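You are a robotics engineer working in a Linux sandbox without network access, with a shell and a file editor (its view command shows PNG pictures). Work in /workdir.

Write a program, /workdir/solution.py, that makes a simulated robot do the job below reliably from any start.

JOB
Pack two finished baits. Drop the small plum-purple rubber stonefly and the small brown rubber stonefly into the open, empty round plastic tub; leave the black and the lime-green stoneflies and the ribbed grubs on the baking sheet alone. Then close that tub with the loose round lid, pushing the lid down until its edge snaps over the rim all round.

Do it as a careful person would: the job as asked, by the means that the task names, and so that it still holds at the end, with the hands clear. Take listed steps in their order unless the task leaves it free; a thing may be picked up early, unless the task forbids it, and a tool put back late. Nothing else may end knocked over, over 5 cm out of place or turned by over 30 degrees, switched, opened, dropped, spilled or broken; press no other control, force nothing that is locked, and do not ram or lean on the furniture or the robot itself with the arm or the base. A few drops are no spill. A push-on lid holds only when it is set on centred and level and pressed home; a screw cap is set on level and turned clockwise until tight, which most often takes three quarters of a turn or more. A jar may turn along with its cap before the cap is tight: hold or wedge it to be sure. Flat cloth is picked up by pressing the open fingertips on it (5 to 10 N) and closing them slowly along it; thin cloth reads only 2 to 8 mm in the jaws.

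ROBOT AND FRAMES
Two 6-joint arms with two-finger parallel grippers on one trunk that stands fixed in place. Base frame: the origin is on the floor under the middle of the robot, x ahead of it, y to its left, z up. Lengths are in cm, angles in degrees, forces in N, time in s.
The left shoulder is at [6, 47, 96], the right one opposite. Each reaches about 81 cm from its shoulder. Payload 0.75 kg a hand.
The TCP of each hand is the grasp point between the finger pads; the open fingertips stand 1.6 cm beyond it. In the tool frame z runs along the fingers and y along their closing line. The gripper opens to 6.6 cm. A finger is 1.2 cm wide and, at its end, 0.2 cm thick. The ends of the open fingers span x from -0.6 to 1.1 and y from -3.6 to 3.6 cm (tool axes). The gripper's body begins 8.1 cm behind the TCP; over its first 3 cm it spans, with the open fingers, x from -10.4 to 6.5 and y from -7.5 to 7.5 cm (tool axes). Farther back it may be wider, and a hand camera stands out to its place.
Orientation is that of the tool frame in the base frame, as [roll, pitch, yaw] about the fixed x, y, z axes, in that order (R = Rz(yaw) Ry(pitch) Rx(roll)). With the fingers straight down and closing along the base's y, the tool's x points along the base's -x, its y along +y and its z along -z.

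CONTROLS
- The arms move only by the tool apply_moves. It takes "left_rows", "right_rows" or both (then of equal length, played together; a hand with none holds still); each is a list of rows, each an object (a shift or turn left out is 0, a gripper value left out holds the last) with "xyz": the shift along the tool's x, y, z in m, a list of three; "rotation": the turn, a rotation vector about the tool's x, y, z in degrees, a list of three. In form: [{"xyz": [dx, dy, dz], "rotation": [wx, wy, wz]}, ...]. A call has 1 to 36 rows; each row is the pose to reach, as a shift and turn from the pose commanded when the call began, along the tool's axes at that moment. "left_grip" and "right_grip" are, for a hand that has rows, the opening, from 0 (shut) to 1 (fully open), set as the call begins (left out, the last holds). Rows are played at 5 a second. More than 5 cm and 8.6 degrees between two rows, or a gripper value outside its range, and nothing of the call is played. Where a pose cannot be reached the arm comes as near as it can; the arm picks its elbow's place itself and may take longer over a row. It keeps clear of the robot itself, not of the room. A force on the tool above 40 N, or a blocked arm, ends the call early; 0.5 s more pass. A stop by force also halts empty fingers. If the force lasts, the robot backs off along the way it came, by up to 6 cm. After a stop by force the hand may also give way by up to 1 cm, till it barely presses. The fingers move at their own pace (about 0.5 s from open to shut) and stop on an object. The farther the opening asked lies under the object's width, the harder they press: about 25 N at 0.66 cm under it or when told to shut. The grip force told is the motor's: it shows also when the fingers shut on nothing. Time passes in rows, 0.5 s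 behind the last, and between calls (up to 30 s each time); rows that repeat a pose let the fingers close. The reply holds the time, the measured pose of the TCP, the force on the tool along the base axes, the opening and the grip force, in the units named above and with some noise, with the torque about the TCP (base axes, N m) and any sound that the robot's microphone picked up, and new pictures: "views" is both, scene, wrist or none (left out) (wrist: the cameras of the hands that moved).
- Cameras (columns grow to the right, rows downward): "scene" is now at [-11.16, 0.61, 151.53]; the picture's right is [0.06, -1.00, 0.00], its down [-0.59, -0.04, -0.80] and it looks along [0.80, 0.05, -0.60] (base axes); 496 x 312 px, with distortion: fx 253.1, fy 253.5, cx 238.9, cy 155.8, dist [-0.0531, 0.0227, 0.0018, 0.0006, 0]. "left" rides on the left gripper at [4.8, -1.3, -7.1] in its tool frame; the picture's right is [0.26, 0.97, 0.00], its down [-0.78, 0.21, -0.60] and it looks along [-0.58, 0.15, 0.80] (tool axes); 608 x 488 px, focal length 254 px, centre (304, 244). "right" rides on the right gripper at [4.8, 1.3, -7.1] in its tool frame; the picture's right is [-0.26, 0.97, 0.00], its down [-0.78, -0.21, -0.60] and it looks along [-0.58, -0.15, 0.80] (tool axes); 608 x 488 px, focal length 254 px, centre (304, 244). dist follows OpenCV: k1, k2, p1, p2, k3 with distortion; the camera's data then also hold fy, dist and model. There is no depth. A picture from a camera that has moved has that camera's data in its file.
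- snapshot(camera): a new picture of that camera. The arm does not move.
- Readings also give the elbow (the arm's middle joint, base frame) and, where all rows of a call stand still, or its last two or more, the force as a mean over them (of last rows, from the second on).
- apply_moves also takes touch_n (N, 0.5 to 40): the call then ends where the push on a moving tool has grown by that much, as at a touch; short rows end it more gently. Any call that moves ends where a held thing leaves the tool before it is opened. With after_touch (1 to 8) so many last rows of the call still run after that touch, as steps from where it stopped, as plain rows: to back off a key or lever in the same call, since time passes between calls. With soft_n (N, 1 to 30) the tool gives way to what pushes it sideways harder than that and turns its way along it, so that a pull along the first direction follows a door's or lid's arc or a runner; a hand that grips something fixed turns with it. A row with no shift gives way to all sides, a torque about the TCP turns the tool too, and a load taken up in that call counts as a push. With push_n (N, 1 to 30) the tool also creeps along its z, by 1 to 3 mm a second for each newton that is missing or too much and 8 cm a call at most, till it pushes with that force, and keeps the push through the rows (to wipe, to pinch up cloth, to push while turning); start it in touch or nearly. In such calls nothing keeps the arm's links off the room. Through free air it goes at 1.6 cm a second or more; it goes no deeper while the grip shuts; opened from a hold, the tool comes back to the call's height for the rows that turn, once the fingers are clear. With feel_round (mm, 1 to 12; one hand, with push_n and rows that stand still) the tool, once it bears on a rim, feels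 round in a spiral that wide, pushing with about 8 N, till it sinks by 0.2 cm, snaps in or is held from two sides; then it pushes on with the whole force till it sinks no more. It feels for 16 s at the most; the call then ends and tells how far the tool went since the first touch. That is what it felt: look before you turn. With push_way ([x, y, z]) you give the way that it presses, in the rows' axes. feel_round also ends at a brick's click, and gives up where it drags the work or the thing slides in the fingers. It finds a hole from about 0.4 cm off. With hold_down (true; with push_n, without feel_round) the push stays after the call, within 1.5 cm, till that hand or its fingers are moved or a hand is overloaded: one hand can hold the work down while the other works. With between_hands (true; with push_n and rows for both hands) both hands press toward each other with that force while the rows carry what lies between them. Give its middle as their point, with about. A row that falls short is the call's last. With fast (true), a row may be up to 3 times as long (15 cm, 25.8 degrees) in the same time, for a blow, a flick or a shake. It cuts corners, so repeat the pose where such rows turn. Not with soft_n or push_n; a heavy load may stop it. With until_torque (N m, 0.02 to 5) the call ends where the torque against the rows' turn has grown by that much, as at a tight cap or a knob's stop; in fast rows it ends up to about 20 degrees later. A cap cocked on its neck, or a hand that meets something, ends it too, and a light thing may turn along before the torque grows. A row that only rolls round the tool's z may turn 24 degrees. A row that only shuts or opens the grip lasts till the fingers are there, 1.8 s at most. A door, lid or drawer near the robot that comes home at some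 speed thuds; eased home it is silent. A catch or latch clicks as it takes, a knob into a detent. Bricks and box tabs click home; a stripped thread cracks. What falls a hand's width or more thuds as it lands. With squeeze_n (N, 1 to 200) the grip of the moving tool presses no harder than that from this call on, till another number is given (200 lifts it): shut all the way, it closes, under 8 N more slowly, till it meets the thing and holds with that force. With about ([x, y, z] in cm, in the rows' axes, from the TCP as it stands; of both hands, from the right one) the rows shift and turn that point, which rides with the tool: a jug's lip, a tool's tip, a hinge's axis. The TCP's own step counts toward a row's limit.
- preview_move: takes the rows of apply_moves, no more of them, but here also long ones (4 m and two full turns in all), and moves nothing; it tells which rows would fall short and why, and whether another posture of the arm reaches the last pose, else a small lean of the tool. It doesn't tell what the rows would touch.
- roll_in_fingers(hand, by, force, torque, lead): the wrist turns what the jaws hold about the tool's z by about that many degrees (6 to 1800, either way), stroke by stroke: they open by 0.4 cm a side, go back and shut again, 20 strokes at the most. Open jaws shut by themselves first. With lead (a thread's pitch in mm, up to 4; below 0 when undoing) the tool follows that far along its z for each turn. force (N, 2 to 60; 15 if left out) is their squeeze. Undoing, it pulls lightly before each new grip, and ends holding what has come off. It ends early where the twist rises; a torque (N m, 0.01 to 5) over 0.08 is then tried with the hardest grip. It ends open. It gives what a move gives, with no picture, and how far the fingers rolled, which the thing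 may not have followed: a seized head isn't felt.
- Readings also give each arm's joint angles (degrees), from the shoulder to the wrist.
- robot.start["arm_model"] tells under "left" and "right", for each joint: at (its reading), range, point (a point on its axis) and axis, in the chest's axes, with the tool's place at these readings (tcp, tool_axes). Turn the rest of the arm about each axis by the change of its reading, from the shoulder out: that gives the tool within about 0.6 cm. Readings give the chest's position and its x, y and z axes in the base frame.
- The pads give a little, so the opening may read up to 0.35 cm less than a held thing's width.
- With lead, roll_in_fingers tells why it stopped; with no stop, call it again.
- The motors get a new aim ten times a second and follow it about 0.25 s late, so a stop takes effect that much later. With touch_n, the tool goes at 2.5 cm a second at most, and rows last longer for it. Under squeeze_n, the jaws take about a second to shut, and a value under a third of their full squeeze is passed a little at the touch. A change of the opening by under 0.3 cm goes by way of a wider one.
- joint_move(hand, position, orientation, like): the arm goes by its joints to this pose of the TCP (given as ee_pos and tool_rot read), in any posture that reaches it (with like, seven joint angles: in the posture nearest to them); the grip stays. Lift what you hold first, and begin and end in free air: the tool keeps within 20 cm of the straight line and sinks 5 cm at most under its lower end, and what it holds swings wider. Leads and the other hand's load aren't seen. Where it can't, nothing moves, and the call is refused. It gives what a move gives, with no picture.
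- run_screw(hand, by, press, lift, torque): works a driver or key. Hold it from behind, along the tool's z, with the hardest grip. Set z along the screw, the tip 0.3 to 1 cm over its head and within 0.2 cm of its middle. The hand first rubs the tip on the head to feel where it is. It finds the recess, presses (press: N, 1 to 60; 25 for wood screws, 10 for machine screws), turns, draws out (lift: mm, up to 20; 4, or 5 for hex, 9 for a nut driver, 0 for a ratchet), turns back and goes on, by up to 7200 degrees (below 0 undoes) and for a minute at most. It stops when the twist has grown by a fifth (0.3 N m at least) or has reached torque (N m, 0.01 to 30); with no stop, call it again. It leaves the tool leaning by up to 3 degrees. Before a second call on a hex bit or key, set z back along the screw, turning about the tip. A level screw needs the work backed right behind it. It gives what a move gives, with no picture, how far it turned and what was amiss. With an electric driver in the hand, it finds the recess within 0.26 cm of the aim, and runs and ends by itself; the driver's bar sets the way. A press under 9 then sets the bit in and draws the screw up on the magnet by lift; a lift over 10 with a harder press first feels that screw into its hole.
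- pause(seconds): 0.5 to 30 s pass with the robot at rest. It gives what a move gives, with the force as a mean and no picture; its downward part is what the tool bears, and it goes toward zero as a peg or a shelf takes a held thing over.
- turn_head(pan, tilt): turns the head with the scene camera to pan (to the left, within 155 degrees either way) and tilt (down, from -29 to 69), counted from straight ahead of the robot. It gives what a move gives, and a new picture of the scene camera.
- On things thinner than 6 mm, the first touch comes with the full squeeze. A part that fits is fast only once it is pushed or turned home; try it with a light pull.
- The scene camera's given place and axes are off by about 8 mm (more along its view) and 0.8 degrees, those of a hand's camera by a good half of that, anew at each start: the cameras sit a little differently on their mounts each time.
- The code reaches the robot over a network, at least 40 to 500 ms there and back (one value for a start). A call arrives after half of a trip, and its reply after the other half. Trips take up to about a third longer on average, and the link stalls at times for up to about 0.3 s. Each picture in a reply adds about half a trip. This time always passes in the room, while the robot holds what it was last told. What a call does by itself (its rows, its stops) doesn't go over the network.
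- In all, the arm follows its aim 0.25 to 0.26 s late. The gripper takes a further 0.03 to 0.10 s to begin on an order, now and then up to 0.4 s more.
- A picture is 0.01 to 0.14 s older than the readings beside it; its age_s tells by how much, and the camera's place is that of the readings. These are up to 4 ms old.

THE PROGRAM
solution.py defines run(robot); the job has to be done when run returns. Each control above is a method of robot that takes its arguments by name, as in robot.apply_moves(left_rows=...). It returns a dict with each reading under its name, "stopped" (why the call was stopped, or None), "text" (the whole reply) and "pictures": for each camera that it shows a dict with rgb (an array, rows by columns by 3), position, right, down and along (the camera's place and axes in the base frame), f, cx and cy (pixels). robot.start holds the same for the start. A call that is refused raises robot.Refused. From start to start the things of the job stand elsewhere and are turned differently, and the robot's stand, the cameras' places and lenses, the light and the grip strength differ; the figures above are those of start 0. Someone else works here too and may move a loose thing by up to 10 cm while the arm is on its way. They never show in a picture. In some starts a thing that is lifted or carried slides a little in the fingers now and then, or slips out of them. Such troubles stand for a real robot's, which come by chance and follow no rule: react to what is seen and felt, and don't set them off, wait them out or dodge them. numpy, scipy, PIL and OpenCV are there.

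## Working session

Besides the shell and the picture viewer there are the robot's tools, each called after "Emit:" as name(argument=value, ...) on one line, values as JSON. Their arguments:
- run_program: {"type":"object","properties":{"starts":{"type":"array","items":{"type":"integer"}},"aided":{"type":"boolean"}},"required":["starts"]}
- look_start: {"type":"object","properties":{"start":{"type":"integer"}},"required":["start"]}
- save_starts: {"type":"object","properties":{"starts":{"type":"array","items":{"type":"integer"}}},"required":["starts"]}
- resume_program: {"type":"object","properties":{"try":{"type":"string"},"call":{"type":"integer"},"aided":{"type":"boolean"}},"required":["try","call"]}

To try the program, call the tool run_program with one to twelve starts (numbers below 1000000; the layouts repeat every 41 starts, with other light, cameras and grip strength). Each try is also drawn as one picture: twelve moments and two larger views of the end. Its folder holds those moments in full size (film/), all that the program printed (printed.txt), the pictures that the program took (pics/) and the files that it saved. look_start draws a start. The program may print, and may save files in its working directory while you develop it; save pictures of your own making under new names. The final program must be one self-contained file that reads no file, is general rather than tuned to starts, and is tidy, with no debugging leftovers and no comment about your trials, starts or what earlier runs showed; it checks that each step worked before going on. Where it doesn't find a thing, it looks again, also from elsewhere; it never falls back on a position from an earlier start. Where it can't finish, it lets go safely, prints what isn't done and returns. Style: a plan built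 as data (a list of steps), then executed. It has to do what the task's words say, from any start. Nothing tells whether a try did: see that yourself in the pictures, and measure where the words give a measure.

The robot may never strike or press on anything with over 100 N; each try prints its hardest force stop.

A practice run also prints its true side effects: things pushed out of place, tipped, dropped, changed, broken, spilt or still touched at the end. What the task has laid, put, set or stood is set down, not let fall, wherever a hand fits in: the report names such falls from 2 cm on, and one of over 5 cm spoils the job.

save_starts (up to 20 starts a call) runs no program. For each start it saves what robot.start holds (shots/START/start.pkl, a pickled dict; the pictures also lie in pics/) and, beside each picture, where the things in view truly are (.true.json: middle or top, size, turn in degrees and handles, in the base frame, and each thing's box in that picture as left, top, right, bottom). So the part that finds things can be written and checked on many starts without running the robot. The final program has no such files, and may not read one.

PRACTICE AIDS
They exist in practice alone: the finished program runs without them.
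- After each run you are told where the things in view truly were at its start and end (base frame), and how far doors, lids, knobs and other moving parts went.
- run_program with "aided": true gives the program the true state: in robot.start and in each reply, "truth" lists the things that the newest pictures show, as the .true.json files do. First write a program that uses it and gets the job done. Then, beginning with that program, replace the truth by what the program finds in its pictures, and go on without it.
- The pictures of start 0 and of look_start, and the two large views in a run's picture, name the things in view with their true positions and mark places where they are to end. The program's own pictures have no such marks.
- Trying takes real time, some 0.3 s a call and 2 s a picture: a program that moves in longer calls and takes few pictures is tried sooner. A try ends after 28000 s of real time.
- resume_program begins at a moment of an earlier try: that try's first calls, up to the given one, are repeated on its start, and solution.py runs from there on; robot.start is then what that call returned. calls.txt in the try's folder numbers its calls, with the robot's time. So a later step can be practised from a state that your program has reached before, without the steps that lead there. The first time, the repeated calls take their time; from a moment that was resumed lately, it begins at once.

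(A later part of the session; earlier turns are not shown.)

View /workdir/dev/a.png

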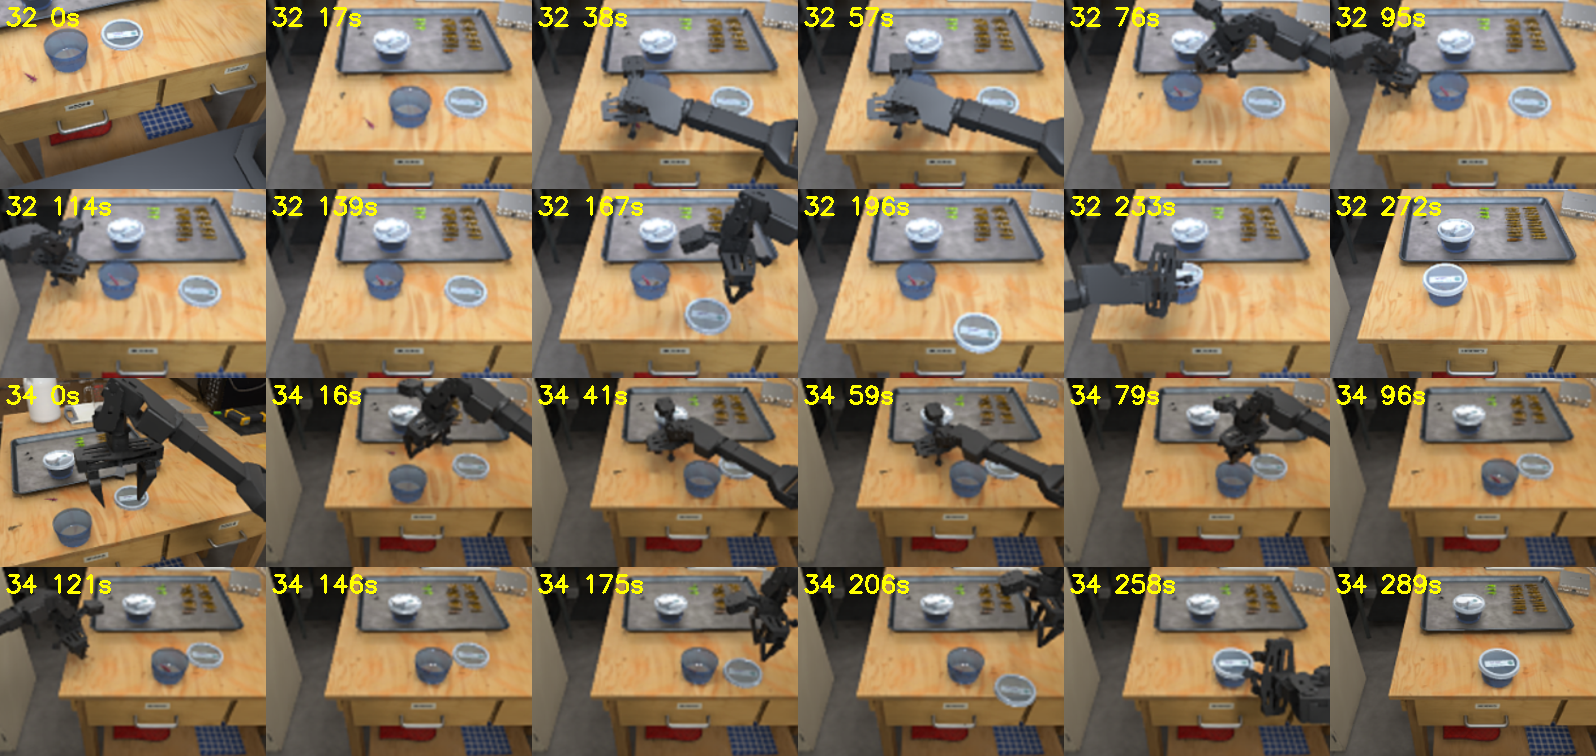

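Emit:
run_program(starts=[1025,1026,1027,1028,1029,1030,1031,1032,1033,1034,1035,1036])

```text
start 1025: the program ran to its end; ended at 306 s after 135 calls; force stops 0; side effects: tub/cap on the floor; picture: runs/087_start1025/film.png
truly, at the start (base frame, cm): plum stonefly middle [54.7, 14.6, 94.3], turned 140.0 degrees; bait tub middle [46.1, 1.4, 97.0], turned 109.0 degrees; brown stonefly middle [36.6, 15.2, 94.3], turned 14.0 degrees
truly, at the end (base frame, cm): plum stonefly middle [48.4, 2.4, 94.7], turned 126.0 degrees; bait tub middle [46.3, 3.3, 97.0], turned 103.0 degrees; brown stonefly middle [46.5, 3.4, 94.7], turned -51.0 degrees
truly, parts that move: hook drawer slides from 0 (shut) to 300 (open) mm: 0 at the start, 0 to 0 on the way, 0 at the end; tool drawer slides from 0 (shut) to 300 (open) mm: 0 at the start, 0 to 0 on the way, 0 at the end
pick up the brown stonefly: the brown stonefly is no longer where it was
pick up the brown stonefly: the brown stonefly is no longer where it was
slide the lid over the edge: the lid is no longer where it was
find the things: the tub, the lid or the bench's edge is not to be seen
find the things: the tub, the lid or the bench's edge is not to be seen
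find the things: the tub, the lid or the bench's edge is not to be seen
find the things: the tub, the lid or the bench's edge is not to be seen
find the things: the tub, the lid or the bench's edge is not to be seen
find the things: the tub, the lid or the bench's edge is not to be seen
not done: find the things, look into the tub, pick up the plum stonefly, drop the plum stonefly, pick up the brown stonefly, drop the brown stonefly, slide the lid near the edge, slide the lid over the edge, pinch the lid, hook the lid on the tub, let the lid down, look at the lid, level the lid, keep the tub in its place, press the lid home

start 1026: the program ran to its end; ended at 276 s after 158 calls; force stops 0; side effects: none; picture: runs/087_start1026/film.png
truly, at the start (base frame, cm): plum stonefly middle [48.0, 14.9, 94.3], turned 144.0 degrees; bait tub middle [32.2, 14.1, 97.0], turned 81.0 degrees; brown stonefly middle [45.3, 20.6, 94.3], turned -118.0 degrees; tool drawer middle [43.6, -32.4, 83.5], slid to 0.0 (shut 0.0, open 30.0); jug cap middle [61.9, 17.0, 101.2], turned -90.0 degrees; tub lid middle [42.0, -5.0, 94.6], turned -90.0 degrees; tub lid middle [62.9, 14.7, 99.9], turned -90.0 degrees; hook drawer middle [43.6, 10.4, 83.5], slid to 0.0 (shut 0.0, open 30.0); plastisol puck middle [62.9, 14.7, 96.7], turned -90.0 degrees; bait tub middle [62.9, 14.7, 97.4], turned -90.0 degrees; chartreuse bottle cap middle [56.0, -82.0, 108.0], turned -90.0 degrees
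truly, at the end (base frame, cm): bait tub middle [31.6, 13.6, 97.0], turned 84.0 degrees; tub lid middle [31.6, 13.6, 99.6], turned -83.0 degrees; tool drawer middle [43.6, -32.4, 83.5], slid to 0.0 (shut 0.0, open 30.0); chartreuse bottle cap middle [56.0, -82.0, 108.0], turned -90.0 degrees
truly, parts that move: tool drawer slides from 0 (shut) to 300 (open) mm: 0 at the start, 0 to 0 on the way, 0 at the end; hook drawer slides from 0 (shut) to 300 (open) mm: 0 at the start, 0 to 0 on the way, 0 at the end
pick up the brown stonefly: the brown stonefly is no longer where it was
done

start 1027: the program ran to its end; ended at 235 s after 134 calls; force stops 0; side effects: none; picture: runs/087_start1027/film.png
truly, at the start (base frame, cm): plum stonefly middle [52.5, 27.0, 94.3], turned 27.0 degrees; bait tub middle [43.7, 7.9, 97.0], turned 99.0 degrees; brown stonefly middle [42.5, 29.9, 94.3], turned -133.0 degrees; tool drawer middle [48.6, -37.4, 83.5], slid to 0.0 (shut 0.0, open 30.0); jug cap middle [66.9, 12.0, 101.2], turned -90.0 degrees; hook drawer middle [48.6, 5.4, 83.5], slid to 0.0 (shut 0.0, open 30.0)
truly, at the end (base frame, cm): bait tub middle [41.8, 8.6, 97.0], turned 105.0 degrees; tool drawer middle [48.6, -37.4, 83.5], slid to 0.0 (shut 0.0, open 30.0); tub lid middle [41.8, 8.6, 99.6], turned -89.0 degrees
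truly, parts that move: tool drawer slides from 0 (shut) to 300 (open) mm: 0 at the start, 0 to 0 on the way, 0 at the end; hook drawer slides from 0 (shut) to 300 (open) mm: 0 at the start, 0 to 0 on the way, 0 at the end
done

start 1028: the program ran to its end; ended at 241 s after 138 calls; force stops 0; side effects: none; picture: runs/087_start1028/film.png
truly, at the start (base frame, cm): plum stonefly middle [48.1, 26.9, 94.3], turned -166.0 degrees; bait tub middle [39.8, 8.6, 97.0], turned 74.0 degrees; brown stonefly middle [28.1, 22.2, 94.3], turned 136.0 degrees; tool drawer middle [43.6, -32.4, 83.5], slid to 0.0 (shut 0.0, open 30.0); jug cap middle [61.9, 17.0, 101.2], turned -90.0 degrees; tub lid middle [62.9, 14.7, 99.9], turned -90.0 degrees; plastisol puck middle [62.9, 14.7, 96.7], turned -90.0 degrees; bait tub middle [62.9, 14.7, 97.4], turned -90.0 degrees; hook drawer middle [43.6, 10.4, 83.5], slid to 0.0 (shut 0.0, open 30.0); tub lid middle [42.0, -5.0, 94.6], turned -90.0 degrees
truly, at the end (base frame, cm): bait tub middle [38.2, 8.7, 97.0], turned 77.0 degrees; tool drawer middle [43.6, -32.4, 83.5], slid to 0.0 (shut 0.0, open 30.0); tub lid middle [38.2, 8.7, 99.6], turned -76.0 degrees
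truly, parts that move: tool drawer slides from 0 (shut) to 300 (open) mm: 0 at the start, 0 to 0 on the way, 0 at the end; hook drawer slides from 0 (shut) to 300 (open) mm: 0 at the start, 0 to 0 on the way, 0 at the end
done

start 1029: the program ran to its end; ended at 307 s after 141 calls; force stops 1, the hardest at 40 N; side effects: none; picture: runs/087_start1029/film.png
truly, at the start (base frame, cm): plum stonefly middle [49.6, 15.2, 94.3], turned 85.0 degrees; bait tub middle [33.8, 14.1, 97.0], turned 176.0 degrees; brown stonefly middle [30.9, 28.4, 94.3], turned -129.0 degrees; tool drawer middle [43.6, -32.4, 83.5], slid to 0.0 (shut 0.0, open 30.0); jug cap middle [61.9, 17.0, 101.2], turned -90.0 degrees; tub lid middle [42.0, -5.0, 94.6], turned -90.0 degrees; tub lid middle [62.9, 14.7, 99.9], turned -90.0 degrees; hook drawer middle [43.6, 10.4, 83.5], slid to 0.0 (shut 0.0, open 30.0); plastisol puck middle [62.9, 14.7, 96.7], turned -90.0 degrees; bait tub middle [62.9, 14.7, 97.4], turned -90.0 degrees; chartreuse bottle cap middle [56.0, -82.0, 108.0], turned -90.0 degrees
truly, at the end (base frame, cm): bait tub middle [32.8, 14.7, 97.0], turned 174.0 degrees; tub lid middle [32.8, 14.7, 99.6], turned -82.0 degrees; tool drawer middle [43.6, -32.4, 83.5], slid to 0.0 (shut 0.0, open 30.0); chartreuse bottle cap middle [56.0, -82.0, 108.0], turned -90.0 degrees
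truly, parts that move: tool drawer slides from 0 (shut) to 300 (open) mm: 0 at the start, 0 to 0 on the way, 0 at the end; hook drawer slides from 0 (shut) to 300 (open) mm: 0 at the start, 0 to 0 on the way, 0 at the end
pick up the brown stonefly: the brown stonefly is no longer where it was
pick up the brown stonefly: the left arm was stopped: stopped in row 2 (left hand): the force on the tool passed its limit at 40 N (the readings are from after the stop); the commanded pose is now the measured one
done

start 1030: the program ran to its end; ended at 278 s after 159 calls; force stops 0; side effects: none; picture: runs/087_start1030/film.png
truly, at the start (base frame, cm): plum stonefly middle [41.5, 26.0, 94.3], turned 174.0 degrees; bait tub middle [37.1, 4.8, 97.0], turned -169.0 degrees; brown stonefly middle [46.3, 28.4, 94.3], turned -71.0 degrees; tool drawer middle [43.6, -37.4, 83.5], slid to 0.0 (shut 0.0, open 30.0); jug cap middle [61.9, 12.0, 101.2], turned -90.0 degrees; tub lid middle [62.9, 9.7, 99.9], turned -90.0 degrees; hook drawer middle [43.6, 5.4, 83.5], slid to 0.0 (shut 0.0, open 30.0); tub lid middle [42.0, -10.0, 94.6], turned -90.0 degrees; plastisol puck middle [62.9, 9.7, 96.7], turned -90.0 degrees; bait tub middle [62.9, 9.7, 97.4], turned -90.0 degrees
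truly, at the end (base frame, cm): bait tub middle [36.4, 5.8, 97.0], turned -170.0 degrees; tool drawer middle [43.6, -37.4, 83.5], slid to 0.0 (shut 0.0, open 30.0); tub lid middle [36.4, 5.8, 99.6], turned -92.0 degrees
truly, parts that move: tool drawer slides from 0 (shut) to 300 (open) mm: 0 at the start, 0 to 0 on the way, 0 at the end; hook drawer slides from 0 (shut) to 300 (open) mm: 0 at the start, 0 to 0 on the way, 0 at the end
pick up the brown stonefly: the brown stonefly is no longer where it was
done

start 1031: the program ran to its end; ended at 265 s after 131 calls; force stops 0; side effects: none; picture: runs/087_start1031/film.png
truly, at the start (base frame, cm): plum stonefly middle [44.4, 24.1, 94.3], turned -50.0 degrees; bait tub middle [43.7, 8.8, 97.0], turned -90.0 degrees; brown stonefly middle [34.0, 28.6, 94.3], turned 35.0 degrees; tool drawer middle [43.6, -32.4, 83.5], slid to 0.0 (shut 0.0, open 30.0); jug cap middle [61.9, 17.0, 101.2], turned -90.0 degrees; tub lid middle [42.0, -5.0, 94.6], turned -90.0 degrees; hook drawer middle [43.6, 10.4, 83.5], slid to 0.0 (shut 0.0, open 30.0); tub lid middle [62.9, 14.7, 99.9], turned -90.0 degrees; plastisol puck middle [62.9, 14.7, 96.7], turned -90.0 degrees; bait tub middle [62.9, 14.7, 97.4], turned -90.0 degrees; chartreuse bottle cap middle [56.0, -82.0, 108.0], turned -90.0 degrees
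truly, at the end (base frame, cm): bait tub middle [42.4, 9.2, 97.0], turned -90.0 degrees; tool drawer middle [43.6, -32.4, 83.5], slid to 0.0 (shut 0.0, open 30.0); tub lid middle [42.4, 9.2, 99.6], turned -71.0 degrees; chartreuse bottle cap middle [56.0, -82.0, 108.0], turned -90.0 degrees
truly, parts that move: tool drawer slides from 0 (shut) to 300 (open) mm: 0 at the start, 0 to 0 on the way, 0 at the end; hook drawer slides from 0 (shut) to 300 (open) mm: 0 at the start, 0 to 0 on the way, 0 at the end
done

start 1032: the program ran to its end; ended at 320 s after 157 calls; force stops 0; side effects: none; picture: runs/087_start1032/film.png
truly, at the start (base frame, cm): plum stonefly middle [44.5, 4.1, 94.3], turned -81.0 degrees; bait tub middle [45.3, -7.5, 97.0], turned -44.0 degrees; tub lid middle [52.0, -25.0, 94.6], turned -90.0 degrees; hook drawer middle [53.6, -9.6, 83.5], slid to 0.0 (shut 0.0, open 30.0)
truly, at the end (base frame, cm): plum stonefly middle [44.0, -8.1, 94.7], turned -53.0 degrees; bait tub middle [43.8, -7.7, 97.0], turned -42.0 degrees; brown stonefly middle [43.6, -11.0, 94.7], turned 172.0 degrees; tool drawer middle [53.6, -52.4, 83.5], slid to 0.0 (shut 0.0, open 30.0)
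truly, parts that move: hook drawer slides from 0 (shut) to 300 (open) mm: 0 at the start, 0 to 0 on the way, 0 at the end; tool drawer slides from 0 (shut) to 300 (open) mm: 0 at the start, 0 to 0 on the way, 0 at the end
done

start 1033: the program ran to its end; ended at 266 s after 138 calls; force stops 0; side effects: none; picture: runs/087_start1033/film.png
truly, at the start (base frame, cm): plum stonefly middle [52.8, 20.7, 94.3], turned 42.0 degrees; bait tub middle [50.9, 1.5, 97.0], turned -153.0 degrees; brown stonefly middle [39.9, 12.0, 94.3], turned -160.0 degrees; tool drawer middle [53.6, -42.4, 83.5], slid to 0.0 (shut 0.0, open 30.0); tub lid middle [52.0, -15.0, 94.6], turned -90.0 degrees
truly, at the end (base frame, cm): bait tub middle [49.7, 1.7, 97.0], turned -154.0 degrees; tool drawer middle [53.6, -42.4, 83.5], slid to 0.0 (shut 0.0, open 30.0)
truly, parts that move: tool drawer slides from 0 (shut) to 300 (open) mm: 0 at the start, 0 to 0 on the way, 0 at the end; hook drawer slides from 0 (shut) to 300 (open) mm: 0 at the start, 0 to 0 on the way, 0 at the end
done

start 1034: the program ran to its end; ended at 284 s after 151 calls; force stops 0; side effects: none; picture: runs/087_start1034/film.png
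truly, at the start (base frame, cm): plum stonefly middle [52.5, 13.5, 94.3], turned -157.0 degrees; bait tub middle [41.6, 12.4, 97.0], turned 7.0 degrees; brown stonefly middle [32.0, 19.1, 94.3], turned 58.0 degrees; tool drawer middle [48.6, -37.4, 83.5], slid to 0.0 (shut 0.0, open 30.0)
truly, at the end (base frame, cm): bait tub middle [40.7, 11.8, 97.0], turned 18.0 degrees; tool drawer middle [48.6, -37.4, 83.5], slid to 0.0 (shut 0.0, open 30.0); tub lid middle [40.7, 11.8, 99.6], turned -81.0 degrees
truly, parts that move: tool drawer slides from 0 (shut) to 300 (open) mm: 0 at the start, 0 to 0 on the way, 0 at the end; hook drawer slides from 0 (shut) to 300 (open) mm: 0 at the start, 0 to 0 on the way, 0 at the end
pick up the plum stonefly: the plum stonefly is no longer where it was
done

start 1035: the program ran to its end; ended at 310 s after 142 calls; force stops 0; side effects: none; picture: runs/087_start1035/film.png
truly, at the start (base frame, cm): plum stonefly middle [41.2, 4.1, 94.3], turned -145.0 degrees; bait tub middle [47.8, -10.4, 97.0], turned -69.0 degrees; brown stonefly middle [37.2, 9.7, 94.3], turned -73.0 degrees; tub lid middle [47.0, -30.0, 94.6], turned -90.0 degrees; hook drawer middle [48.6, -14.6, 83.5], slid to 0.0 (shut 0.0, open 30.0); jug cap middle [66.9, -8.0, 101.2], turned -90.0 degrees; tub lid middle [67.9, -10.3, 99.9], turned -90.0 degrees
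truly, at the end (base frame, cm): plum stonefly middle [48.1, -10.3, 94.7], turned -137.0 degrees; bait tub middle [47.4, -10.8, 97.0], turned -69.0 degrees; brown stonefly middle [48.5, -8.9, 94.8], turned -138.0 degrees; tool drawer middle [48.6, -57.4, 83.5], slid to 0.0 (shut 0.0, open 30.0); tub lid middle [47.4, -10.8, 99.6], turned -92.0 degrees
truly, parts that move: hook drawer slides from 0 (shut) to 300 (open) mm: 0 at the start, 0 to 0 on the way, 0 at the end; tool drawer slides from 0 (shut) to 300 (open) mm: 0 at the start, 0 to 0 on the way, 0 at the end
done

start 1036: the program ran to its end; ended at 231 s after 132 calls; force stops 0; side effects: none; picture: runs/087_start1036/film.png
truly, at the start (base frame, cm): plum stonefly middle [48.7, 27.2, 94.3], turned 152.0 degrees; bait tub middle [37.2, 11.0, 97.0], turned 17.0 degrees; brown stonefly middle [28.8, 22.4, 94.3], turned -106.0 degrees; tool drawer middle [43.6, -32.4, 83.5], slid to 0.0 (shut 0.0, open 30.0); jug cap middle [61.9, 17.0, 101.2], turned -90.0 degrees; tub lid middle [42.0, -5.0, 94.6], turned -90.0 degrees; tub lid middle [62.9, 14.7, 99.9], turned -90.0 degrees; hook drawer middle [43.6, 10.4, 83.5], slid to 0.0 (shut 0.0, open 30.0); plastisol puck middle [62.9, 14.7, 96.7], turned -90.0 degrees; bait tub middle [62.9, 14.7, 97.4], turned -90.0 degrees; chartreuse bottle cap middle [56.0, -82.0, 108.0], turned -90.0 degrees
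truly, at the end (base frame, cm): bait tub middle [35.8, 11.7, 97.0], turned 18.0 degrees; tool drawer middle [43.6, -32.4, 83.5], slid to 0.0 (shut 0.0, open 30.0); tub lid middle [35.8, 11.7, 99.6], turned -81.0 degrees; chartreuse bottle cap middle [56.0, -82.0, 108.0], turned -90.0 degrees
truly, parts that move: tool drawer slides from 0 (shut) to 300 (open) mm: 0 at the start, 0 to 0 on the way, 0 at the end; hook drawer slides from 0 (shut) to 300 (open) mm: 0 at the start, 0 to 0 on the way, 0 at the end
done
```

View /workdir/runs/087_start1025/film.png

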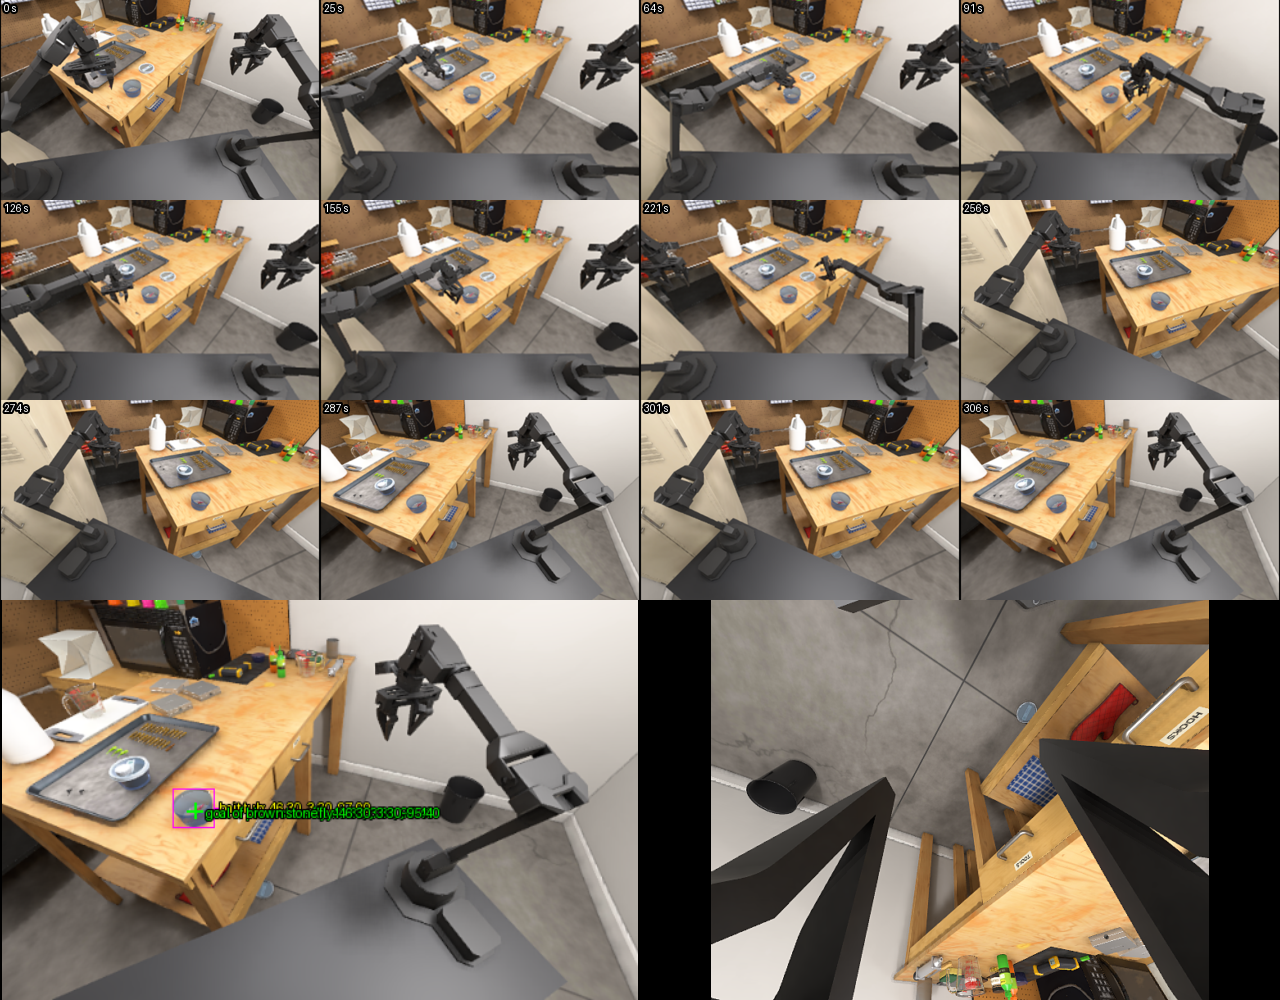

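```bash
cd /workdir && for s in 1025 1029; do echo $s: $(ls runs/087_start$s/pics/*.png | xargs -n1 basename | sed 's/.png//; s/_left/L/; s/_right/R/; s/_scene/S/' | tr '\n' ' '); done; sed -n 85,135p runs/087_start1025/calls.txt; cat src/a_head.py
```

```text
1025: 000L 000R 000S 008S 011L 013L 016L 019L 029L 042L 054L 058R 061R 063R 070S 073L 075L 078L 081L 084L 090S 093R 098L 100L 104L 116L 125L 129R 142R 144R 147S 148S 149S 150S 151S 152S 153S 154S 155S 156S 157S 158S 159S 160S 161S 162S 163S 164S
1029: 000L 000R 000S 006S 009L 011L 014L 017L 030L 041L 043L 046L 049L 052L 058S 062L 064L 068L 071L 083S 087L 091R 104R 106R 119R 125L 128L 130L 133L 136L 138L 140L 143L 145L 157L 163L
85 174.9 s apply_moves
86 177.4 s apply_moves
87 178.8 s apply_moves
88 180.1 s apply_moves
89 181.2 s joint_move
90 183.7 s apply_moves
91 188.8 s apply_moves
92 189.1 s snapshot
93 191.6 s apply_moves
94 194.1 s apply_moves
95 195.6 s apply_moves
96 198.2 s apply_moves
97 200.5 s apply_moves
98 202.1 s apply_moves
99 203.6 s apply_moves
100 204.0 s snapshot
101 209.5 s apply_moves
102 215.0 s apply_moves
103 215.3 s snapshot
104 220.7 s apply_moves
105 222.2 s apply_moves
106 224.3 s apply_moves
107 227.8 s apply_moves
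108 235.2 s apply_moves
109 236.7 s apply_moves
110 238.0 s apply_moves
111 239.1 s joint_move
112 242.0 s apply_moves
113 244.3 s apply_moves
114 244.7 s snapshot
115 246.8 s apply_moves
116 247.2 s snapshot
117 251.5 s apply_moves
118 252.9 s turn_head
119 255.7 s turn_head
120 260.2 s turn_head
121 262.9 s turn_head
122 265.5 s turn_head
123 268.5 s turn_head
124 271.1 s turn_head
125 273.6 s turn_head
126 278.1 s turn_head
127 280.9 s turn_head
128 283.5 s turn_head
129 287.4 s turn_head
130 290.0 s turn_head
131 292.7 s turn_head
132 295.6 s turn_head
133 298.3 s turn_head
134 300.9 s turn_head
135 305.4 s turn_head
"""Pack the plum and the brown stonefly into the open tub and snap its lid on.

The lid is wider than the jaws, so it is slid over the bench's front edge, pinched
there, hooked over the tub's far rim, let down and pressed until it snaps.
Lengths are in cm, angles in degrees, and places in the robot's base frame.
"""
from collections import Counter, namedtuple
from itertools import product

import cv2
import numpy as np
from scipy.ndimage import gaussian_filter, gaussian_filter1d, map_coordinates
from scipy.spatial.transform import Rotation

UP = np.array([0.0, 0.0, 1.0])
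BENCH = 94.0  # height datum of the bench top; each hand is levelled against it by sight

# Round things, as convex parts, each given by the (radius, height) of its circles.
LID = (((5.7, 0.0), (5.7, 0.2)), ((5.6, 0.2), (5.49, 1.2)))
TUB = (((4.24, 0.36), (4.99, 4.86)), ((5.1, 4.86), (5.1, 5.9)))
LID_RADIUS, LID_HEIGHT, SKIRT_RADIUS, SEAT_HEIGHT = 5.7, 1.2, 5.4, 5.1
TUB_RADIUS, TUB_HEIGHT, TUB_FLOOR_RADIUS = 5.1, 5.9, 4.0

# The hand, in its tool frame.
JAW = 6.6
TIP = np.array([0.4, 0.0, 1.6])  # middle between the fingers' ends
TIP_X = (0.94, -0.09)  # corners of a finger's end
FLARE = (0.195, 0.5, -0.18)  # growth per cm behind the end: camera side, outward, far side

# The arms: six joints each, with the elbow above and a ball wrist.
SHOULDER = {"left": np.array([6.0, 47.0, 96.0]), "right": np.array([6.0, -47.0, 96.0])}
JOINT_SIGNS = {"left": np.array([-1, 1, 1, -1, 1, -1]), "right": np.ones(6)}
JOINT_LOW = np.array([-170, -100, 17, -170, -100, -170])
JOINT_HIGH = np.array([170, 67, 160, 170, 123, 170])
UPPER_ARM, FOREARM, ELBOW_OFFSET = 30.59, 30.0, 11.23
HAND = np.array([0.0, 0.0, 20.0])  # from the wrist to the TCP
# Degrees by which a joint trails its command, rising and falling: unloaded, and per cm of lever.
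TRAIL = np.array([[-0.11, -0.53, -0.05, -0.18, -0.27, -0.13], [0.14, 0.05, 0.82, 0.14, 0.23, 0.2]])
TRAIL_BY_LEVER = np.array([[0, 0.017, 0, 0.08, 0.065, 0], [0, 0.052, 0, 0.08, 0.065, 0]])
STIFFNESS, LIGHT_TOUCH = 16.0, 11.0  # N per cm; N, as read with the joints' friction
EASY_REACH = 57.0  # of the wrist, with the elbow well bent
STRAIGHT_ELBOW, BENT_ELBOW = 28, 55  # at the first, friction alone reads as the force limit
PARK = np.array([24.0, 0.0, 20.0])  # from the shoulder
TRAVEL_HEIGHT = BENCH + 18

WORK_MIDDLE, WORK_RADIUS = np.array([45.0, 0.0, BENCH]), 45.0  # what the arms reach
SEARCH_RADIUS, SEARCH_LOOKS = 40.0, 12  # round the tub
LOOK_DISTANCE = 11.0
LEANS, GRASP_LEANS = range(0, 51, 5), range(-15, 51, 5)  # of the fingers, away from the camera
FLY_OPENING, RELEASE_OPENING, FLY_SQUEEZE = 3.0, 1.6, 15
IN_LINE, TURNING_OPENING = 25, 0.95  # a fly that lies more askew is turned before it is squeezed
HELD = (0.15, 1.6)  # the openings at which a fly or the lid is in the jaws
SLIDE_OPENING, PRESS_OPENING = 2.6, 0.4
# The leans at which the fingertips have a grip on the lid's top, with the roll that each needs.
SLIDING = {0: 0, 5: 0, 10: 0, 15: 0, 20: 0, 25: 0, 30: 90, 35: 90, 45: 90, 50: 90}
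NEAR_EDGE = 11.0
BRINK, BRINK_SLACK = 1.5, 0.8  # how far the lid's middle stays on the bench when it hangs over
BITE = 1.9  # of the fingertips over the lid's edge: it can droop, but not swing out
PINCH_PITCH, HOOK_TILT = 5, 21
# The lid's far skirt by the tub's rim: gap beyond it, height over it, cm a row.
HOOKING = ((1.1, 3.5, 2.5), (1.1, 1.2, 1.0), (1.1, -0.6, 0.7), (-0.2, -0.65, 0.3))
# The lower fingertip by the tub's rim: gap before it, height over it, the hand's pitch.
LOWERING = ((-0.6, 1.3, 29), (0.4, 0.9, 35), (1.4, 0.8, 41), (2.4, 0.7, 46), (4.2, 0.6, 50))
LOOSE_OPENING = 3.6
LEVEL = 3.5  # the most that a seated lid seems to tilt
STRAY = 3.0  # the farthest that the tub may be left from its place
PRESS_FORCES = (13, 15, 17)
PLAIN, CLEAR = 0.48, 0.65  # shares of an outline that must be seen to go by it, and to be sure
LIT = 0.85  # how bright the bench's top is at least, seen from the head, as a share of the usual
ATTEMPTS = 6  # in a row, at each step


class Trouble(Exception):
    """A step did not work; the plan says where to take the job up again."""


class Refusal(Trouble):
    """The robot refused a call and did not move."""


# ---------------------------------------------------------------- geometry

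def unit(v):
    return np.asarray(v, float) / np.linalg.norm(v, axis=-1, keepdims=True)


def flat(v):
    return np.array([v[0], v[1], 0.0])


def flat_distance(a, b):
    return np.linalg.norm((a - b)[..., :2], axis=-1)


def at_height(p, z):
    return np.array([p[0], p[1], z])


def heading(yaw):
    return np.array([np.cos(np.radians(yaw)), np.sin(np.radians(yaw)), 0.0])


def bearing(v):
    return np.degrees(np.arctan2(v[1], v[0]))


def wrap(angle, period=360.0):
    return (angle + period / 2) % period - period / 2


def turn(vector):
    return Rotation.from_rotvec(vector, degrees=True).as_matrix()


def turn_vector(matrix):
    return Rotation.from_matrix(matrix).as_rotvec(degrees=True)


def tilt_to(axis):
    """The least rotation that takes the upright to `axis`."""
    about = np.cross(UP, axis)
    sine = np.linalg.norm(about)
    return turn(about * np.degrees(np.arctan2(sine, axis[2])) / max(sine, 1e-9))


def about_y(angle):
    c, s = np.cos(np.radians(angle)), np.sin(np.radians(angle))
    return np.array([[c, 0, s], [0, 1, 0], [-s, 0, c]])


def about_z(angle):
    c, s = np.cos(np.radians(angle)), np.sin(np.radians(angle))
    return np.array([[c, -s, 0], [s, c, 0], [0, 0, 1]])


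def pointing(yaw, lean, roll=0.0):
    """Tool axes with the fingers leaning from straight down toward `yaw`."""
    return about_z(yaw) @ about_y(180 - lean) @ about_z(roll)


def circles(shape, count):
    a = np.linspace(0, 2 * np.pi, count, endpoint=False)
    return np.concatenate([np.c_[r * np.cos(a), r * np.sin(a), np.full(count, z)]
                           for r, z in shape])


def grid(*axes):
    return np.stack(np.meshgrid(*axes, indexing="ij"), -1).reshape(-1, len(axes))


def span(half, step):
    return np.arange(-half, half + step / 2, step)
```

```bash
cd /workdir && cat src/c_arm.py; sed -n 303,352p src/d_job.py
```

```text
# ---------------------------------------------------------------- arms

Pose = namedtuple("Pose", "tip axes")


def forward(side, q):
    """The pose of the fingertips at the joint angles `q`."""
    swivel = about_z(q[0])
    forearm = swivel @ about_y(q[1] + q[2])
    wrist = (SHOULDER[side] + UPPER_ARM * (swivel @ about_y(q[1] + ELBOW_OFFSET))[:, 2]
             + FOREARM * forearm[:, 2])
    axes = forearm @ about_z(q[3]) @ about_y(q[4]) @ about_z(q[5])
    return Pose(wrist + axes @ (HAND + TIP), axes)


def inverse(side, pose, bend):
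    """Joint angles for `pose`, with the wrist bent to the side `bend` (1 or -1)."""
    wrist = pose.tip - pose.axes @ (HAND + TIP) - SHOULDER[side]
    cosine = (wrist @ wrist - UPPER_ARM ** 2 - FOREARM ** 2) / (2 * UPPER_ARM * FOREARM)
    elbow = np.arccos(np.clip(cosine, -1, 1))
    upper = np.degrees(np.arctan2(np.hypot(wrist[0], wrist[1]), wrist[2]) - np.arctan2(
        FOREARM * np.sin(elbow), UPPER_ARM + FOREARM * np.cos(elbow)))
    swivel, elbow = bearing(wrist), np.degrees(elbow)
    rest = (about_z(swivel) @ about_y(upper + elbow)).T @ pose.axes
    return np.array([swivel, upper - ELBOW_OFFSET, elbow + ELBOW_OFFSET,
                     bearing(bend * rest[:, 2]),
                     bend * np.degrees(np.arccos(np.clip(rest[2, 2], -1, 1))),
                     bearing(bend * rest[2] * [-1, 1, 0])])


def trails(side, q):
    """How far each joint trails its command at `q`, when it rises and when it falls."""
    heights = np.array([backed(forward(side, q + change), 16).tip[2]
                        for change in np.eye(7, 6, -1)])
    return TRAIL + TRAIL_BY_LEVER * np.degrees(heights[0] - heights[1:])


def joint_room(side, poses, bend):
    """Degrees that the poses leave to the nearest joint limit or to a straight wrist."""
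    q = np.array([inverse(side, pose, bend) for pose in poses])
    if len(q) > 1 and abs(np.diff(q, axis=0)).max() > 150:
        return -1.0
    return min((q - JOINT_LOW).min(), (JOINT_HIGH - q).min(), abs(q[:, 4]).min() - 5)


def between(a, b, step=3.0, angle=6.0):
    """Poses on the straight way from `a` to `b`, at most `step` and `angle` apart."""
    rotation = turn_vector(b.axes @ a.axes.T)
    count = int(max(np.linalg.norm(b.tip - a.tip) / step, np.linalg.norm(rotation) / angle)) + 1
    return [Pose(a.tip + (b.tip - a.tip) * t, turn(rotation * t) @ a.axes)
            for t in np.arange(1, count + 1) / count]


def shifted(pose, shift):
    return Pose(pose.tip + shift, pose.axes)


def backed(pose, distance):
    return shifted(pose, -distance * pose.axes[:, 2])


def touching(place, axes, opening=0.0):
    """The pose in which the lowest part of the fingers' ends is at `place`."""
    return Pose(place + axes @ [0.75 * axes[2, 0], opening / 2 * np.tanh(8 * axes[2, 1]), 0], axes)


def raised(side, pose):
    """The pose at travel height, drawn in toward the shoulder as far as reach needs."""
    pose = Pose(at_height(pose.tip, max(pose.tip[2], TRAVEL_HEIGHT)), pose.axes)
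    wrist = pose.tip - pose.axes @ (HAND + TIP) - SHOULDER[side]
    excess = np.linalg.norm(flat(wrist)) - np.sqrt(EASY_REACH ** 2 - wrist[2] ** 2)
    return shifted(pose, -max(excess, 0) * unit(flat(wrist)))


def finger_points(side, opening, backs):
    """Corners of a finger's sections at `backs` cm behind its end, in the tool frame."""
    return np.array([[x + flare * back, side * (opening / 2 + out * (0.2 + FLARE[1] * back)),
                      TIP[2] - back]
                     for back in backs for x, flare in zip(TIP_X, FLARE[::2]) for out in (0, 1)])


def hand_points(opening):
    """Points on the fingers and on the parts behind them, measured from the tip."""
    fingers = [finger_points(side, opening, np.arange(0, 9.1, 0.75)) for side in (-1, 1)]
    body = grid(np.linspace(-10.4, 6.5, 9), np.linspace(-7.5, 7.5, 8), [-8.1])
    camera = grid([3.2, 6.5], span(3.4, 1.7), [0.0])
    camera[:, 2] = -7.1 + 0.75 * (camera[:, 0] - 4.8)
    return np.vstack(fingers) - TIP, np.vstack([body, camera]) - TIP


def placed(points, pose):
    return pose.tip + points @ pose.axes.T


def tub_room(points, foot, inside=False):
    """The least gap between the points and the tub's wall, seen from outside or inside."""
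    radius, height = flat_distance(points, foot), points[:, 2] - foot[2]
    gap = radius - np.interp(height, (0, TUB_HEIGHT), (TUB_FLOOR_RADIUS, TUB_RADIUS))
    gap = -gap if inside else gap
    over = np.hypot(gap if inside else np.maximum(gap, 0), height - TUB_HEIGHT)
    return np.where(height > TUB_HEIGHT, over, gap).min()


class Link:
    """The robot with its newest readings and all that its microphone has heard."""

    def __init__(self, robot):
        self.robot, self.reply, self.heard = robot, robot.start, ""

    def call(self, control, **arguments):
        try:
            reply = getattr(self.robot, control)(**arguments)
        except self.robot.Refused as refusal:
            raise Refusal(f"{control} was refused: {refusal}") from refusal
        self.reply = {**self.reply, **reply}
        self.heard += "".join(line for line in reply["text"].splitlines() if "heard" in line)
        return self.reply


class Arm:
    """One arm. Its soft joints trail their commands, so it aims ahead by that much."""

    def __init__(self, link, side):
        self.link, self.side, self.bend = link, side, 1
        self.command = None  # the commanded pose, while it is known
        self.mount, self.mount_contrast = np.zeros(3), 0.0
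        self.parked, self.stops = False, 0
        self.eye = self.tool_view(link.reply["pictures"][side])  # to plan looks with
        for finger in (-1, 1):
            self.eye.hide(finger_points(finger, JAW, (0.0, 7.0)))

    def reading(self, name):
        return self.link.reply[f"{self.side}_{name}"]

    @property
    def pose(self):
        axes = Rotation.from_euler("xyz", self.reading("tool_rot"), degrees=True).as_matrix()
        return Pose(self.reading("ee_pos") + axes @ TIP, axes)

    @property
    def opening(self):
        return self.reading("opening")

    def joints(self, pose):
        return inverse(self.side, pose, self.bend)

    def swing(self, pose, bend):
        """Goes to `pose` by the joints, which also makes the commanded pose known."""
        like = inverse(self.side, pose, bend) * JOINT_SIGNS[self.side]
        self.command = None
        reply = self.link.call(
            "joint_move", hand=self.side, position=(pose.tip - pose.axes @ TIP).tolist(),
            orientation=Rotation.from_matrix(pose.axes).as_euler("xyz", degrees=True).tolist(),
            like=np.insert(like, 2, 0.0).tolist())
        self.bend = 1 if self.reading("joint angles")[5] > 0 else -1
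        if reply["stopped"]:
            raise Trouble(f"the {self.side} arm was stopped: {reply['stopped']}")
        self.command = pose

    def swing_over(self, goal, bend):
        """Swings to `goal` at travel height: at once or, if that is refused, in stages."""
        self.rise()
        start, goal = self.joints(self.pose), raised(self.side, goal)
        try:
            self.swing(goal, bend)
        except Refusal:
            for q in np.linspace(start, inverse(self.side, goal, bend), 5)[1:]:
                if abs(q[4]) > 5:
                    self.swing(raised(self.side, forward(self.side, q)), np.sign(q[4]))

    def play(self, commands, **options):
        """Plays the commanded poses as rows."""
        commands = [pose for a, b in zip([self.command] + commands, commands)
                    for pose in between(a, b, 4.0, 8.0)]
        for first in range(0, len(commands), 36):
            start, part = self.command, commands[first:first + 36]
            origin = start.tip - start.axes @ TIP
            rows = [{"xyz": ((pose.tip - pose.axes @ TIP - origin) @ start.axes / 100).tolist(),
                     "rotation": turn_vector(start.axes.T @ pose.axes).tolist()} for pose in part]
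            reply = self.link.call("apply_moves", **{f"{self.side}_rows": rows}, **options)
            self.command = self.pose if reply["stopped"] else part[-1]
            if reply["stopped"]:
                self.stops += 1
                raise Trouble(f"the {self.side} arm was stopped: {reply['stopped']}")

    def commands_along(self, poses):
        """The commands that lead through `poses`; the first takes up the joints' slack."""
        last = self.joints(self.pose)
        trail, commands = last - self.joints(self.command), []
        beyond = np.clip(trail - trails(self.side, last), [[-0.7], [0]], [[0], [0.7]])
        for pose in poses:
            q = self.joints(pose)
            change = np.where(abs(q - last) > 0.08, q - last, 0)
            trail = np.select([change > 0, change < 0], list(trails(self.side, q) + beyond), trail)
            if not commands:
                commands.append(forward(self.side, last - trail))
            commands.append(forward(self.side, q - trail))
            last = last + change
        return commands

    def follow(self, goals, step=2.5, **options):
        """Goes in straight lines through the `goals`, by `step` cm a row."""
        poses = [pose for a, b in zip([self.pose, *goals], goals) for pose in between(a, b, step)]
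        if joint_room(self.side, poses, self.bend) < 0:
            raise Trouble(f"the {self.side} arm can't reach there")
        commands = self.commands_along(poses)
        self.play(commands + commands[-1:] * 2, **options)

    def go(self, goal, step=2.5):
        self.follow([goal], step)

    def settle(self, goal, tolerance=0.2, step=2.5):
        """Goes to `goal` and corrects till the readings agree."""
        for _ in range(4):
            self.go(goal, step)
            if np.linalg.norm(self.pose.tip - goal.tip) < tolerance:
                break

    def rise(self):
        """Goes up to travel height, or as near to it as the arm can."""
        self.play(between(self.command, raised(self.side, self.command), 2.5))

    def travel(self, goal, bend=1):
        """Goes to a pose that lies clear above the things on the bench."""
        self.parked = False
        if self.command is None:
            self.swing(self.pose, self.bend)
        if bend != self.bend or joint_room(self.side, between(self.pose, goal), bend) < 5:
            self.swing_over(goal, bend)
        self.go(goal)

    def park(self):
        if not self.parked:
            self.travel(Pose(SHOULDER[self.side] + PARK, pointing(0, 0)))
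            self.parked = True

    def grip(self, opening, squeeze=200):
        self.play([self.command] * 2, squeeze_n=squeeze, **{f"{self.side}_grip": opening / JAW})

    def press(self, force, seconds, goal=None):
        """Presses down with `force`, standing still or sliding to `goal`."""
        commands = self.commands_along(between(self.pose, goal, 0.6)) if goal else [self.command]
        self.play(commands + commands[-1:] * int(5 * seconds), push_n=force,
                  push_way=(-UP @ self.command.axes).tolist())

    def ease_off(self):
        """Takes most of a press's load off the fingertips, but leaves them in touch."""
        rise = np.clip((self.reading("force")[2] - LIGHT_TOUCH) / STIFFNESS, 0, 0.7)
        self.play([shifted(self.command, rise * UP)] * 2)

    def lift_off(self, height):
        """Rises from a press, after which the commanded height is not known."""
        goal = self.pose.tip[2] + height
        for _ in range(6):
            missing = goal - self.pose.tip[2]
            if missing < 0.4:
                break
            self.play(between(self.command, shifted(self.command, missing * UP), 1.0))
        self.swing(self.pose, self.bend)

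    def withdraw(self, distance):
        """Backs off along the fingers, after which the commanded pose is known again."""
        self.command = self.command or self.pose
        self.play(between(self.command, backed(self.command, distance), 1.0))
        self.swing(self.pose, self.bend)

    def tool_view(self, picture):
        """A picture of the hand's camera, placed in the tool frame."""
        tip, axes = self.pose
        position = (picture["position"] - tip) @ axes + TIP
        return View(picture, position, axes.T @ camera_axes(picture))

    def in_sight(self, pose, points):
        """The share of the points that the camera would see past the open fingers at `pose`."""
        return self.eye.sees(self.eye.project((points - pose.tip) @ pose.axes + TIP)).mean()

    def look(self):
        """A picture of the hand's camera, with its mount corrected and the fingers masked."""
        picture = self.link.call("snapshot", camera=self.side)["pictures"][self.side]
        if self.opening > JAW - 0.2 and self.mount_contrast < 0.7:
            mount, contrast = mount_offset(self.tool_view(picture), self.opening)
            if contrast > self.mount_contrast:
                self.mount, self.mount_contrast = mount, contrast
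        view = View(picture, picture["position"] + self.pose.axes @ self.mount)
        for finger in (-1, 1):
            view.hide(placed(finger_points(finger, self.opening, (0.0, 7.0)) - TIP, self.pose))
        return view

    def find_fly(self, kind):
        """Looks closely at the likely places, then all over the bench round the tub."""
        likely = sorted(self.flies, key=lambda fly: flat_distance(fly.place, self.tub) / 50
                        - fly.score + 0.3 * (fly.kind != kind))[:3]
        unseen = self.bench
        for _ in range(SEARCH_LOOKS):
            if not likely and not len(unseen):
                break
            place = likely.pop(0).place if likely else search_place(unseen, self.tub, self.random)
            unseen = unseen[flat_distance(unseen, place) > 4]
            if not hover_options(self.arms, place):
                continue
            view = self.hover_over(place).look()
            seen = find_flies(view, at_height(place, BENCH), 14)
            self.flies = seen + [fly for fly in self.flies if flat_distance(fly.place, place) > 4]
            fly = nearest([fly for fly in seen if fly.kind == kind], place)
            if fly:
                return fly
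            view.hide(self.tub + circles(TUB[1] + TUB[0], 20))
            in_sight = view.sees(view.project(unseen[:, None] + circles(((1.5, 0),), 4))).all(1)
            unseen = unseen[~in_sight | (flat_distance(unseen, place) > 12)]
        raise Trouble(f"the {kind} stonefly is not to be seen")

    def see_fly_again(self, fly, retreat):
        """The fly in a new picture; the hand's shadow may blur it, and then the hand moves."""
        for distance in (0.0, retreat):
            if distance:
                self.hand.go(backed(self.hand.pose, distance))
            flies = find_flies(self.hand.look(), fly.place, 3.0, least=0.5, lit=0.0)
            seen = nearest([other for other in flies if other.kind == fly.kind], fly.place)
            if seen and abs(wrap(seen.yaw - fly.yaw, 180)) <= 30:
                return seen
        raise Trouble(f"the {fly.kind} stonefly is no longer where it was")

    def straddle_fly(self, fly, axes):
        """Sets the fingertips on the bench on both sides of the fly, and turns it into line."""
        arm, across = self.hand, unit(flat(axes[:, 1]))
        inland = np.clip(1.2 * fly.inland @ across, -0.7, 0.7) * across
        arm.grip(FLY_OPENING)
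        for tries_left in (3, 2, 1, 0):
            arm.settle(shifted(touching(fly.place + inland, axes), 3.0 * UP), 0.4)
            fly = self.see_fly_again(fly, 2.5)
            grasp = touching(fly.place + inland, axes)
            arm.settle(shifted(grasp, 1.2 * UP), 0.3)
            arm.press(6, 2.4)
            miss, skew = arm.pose.tip - grasp.tip, wrap(fly.yaw - bearing(across) - 90, 180)
            close = np.linalg.norm(miss) < -0.4 * axes[2, 2]
            arm.ease_off()
            if close and abs(skew) < IN_LINE or not tries_left:
```

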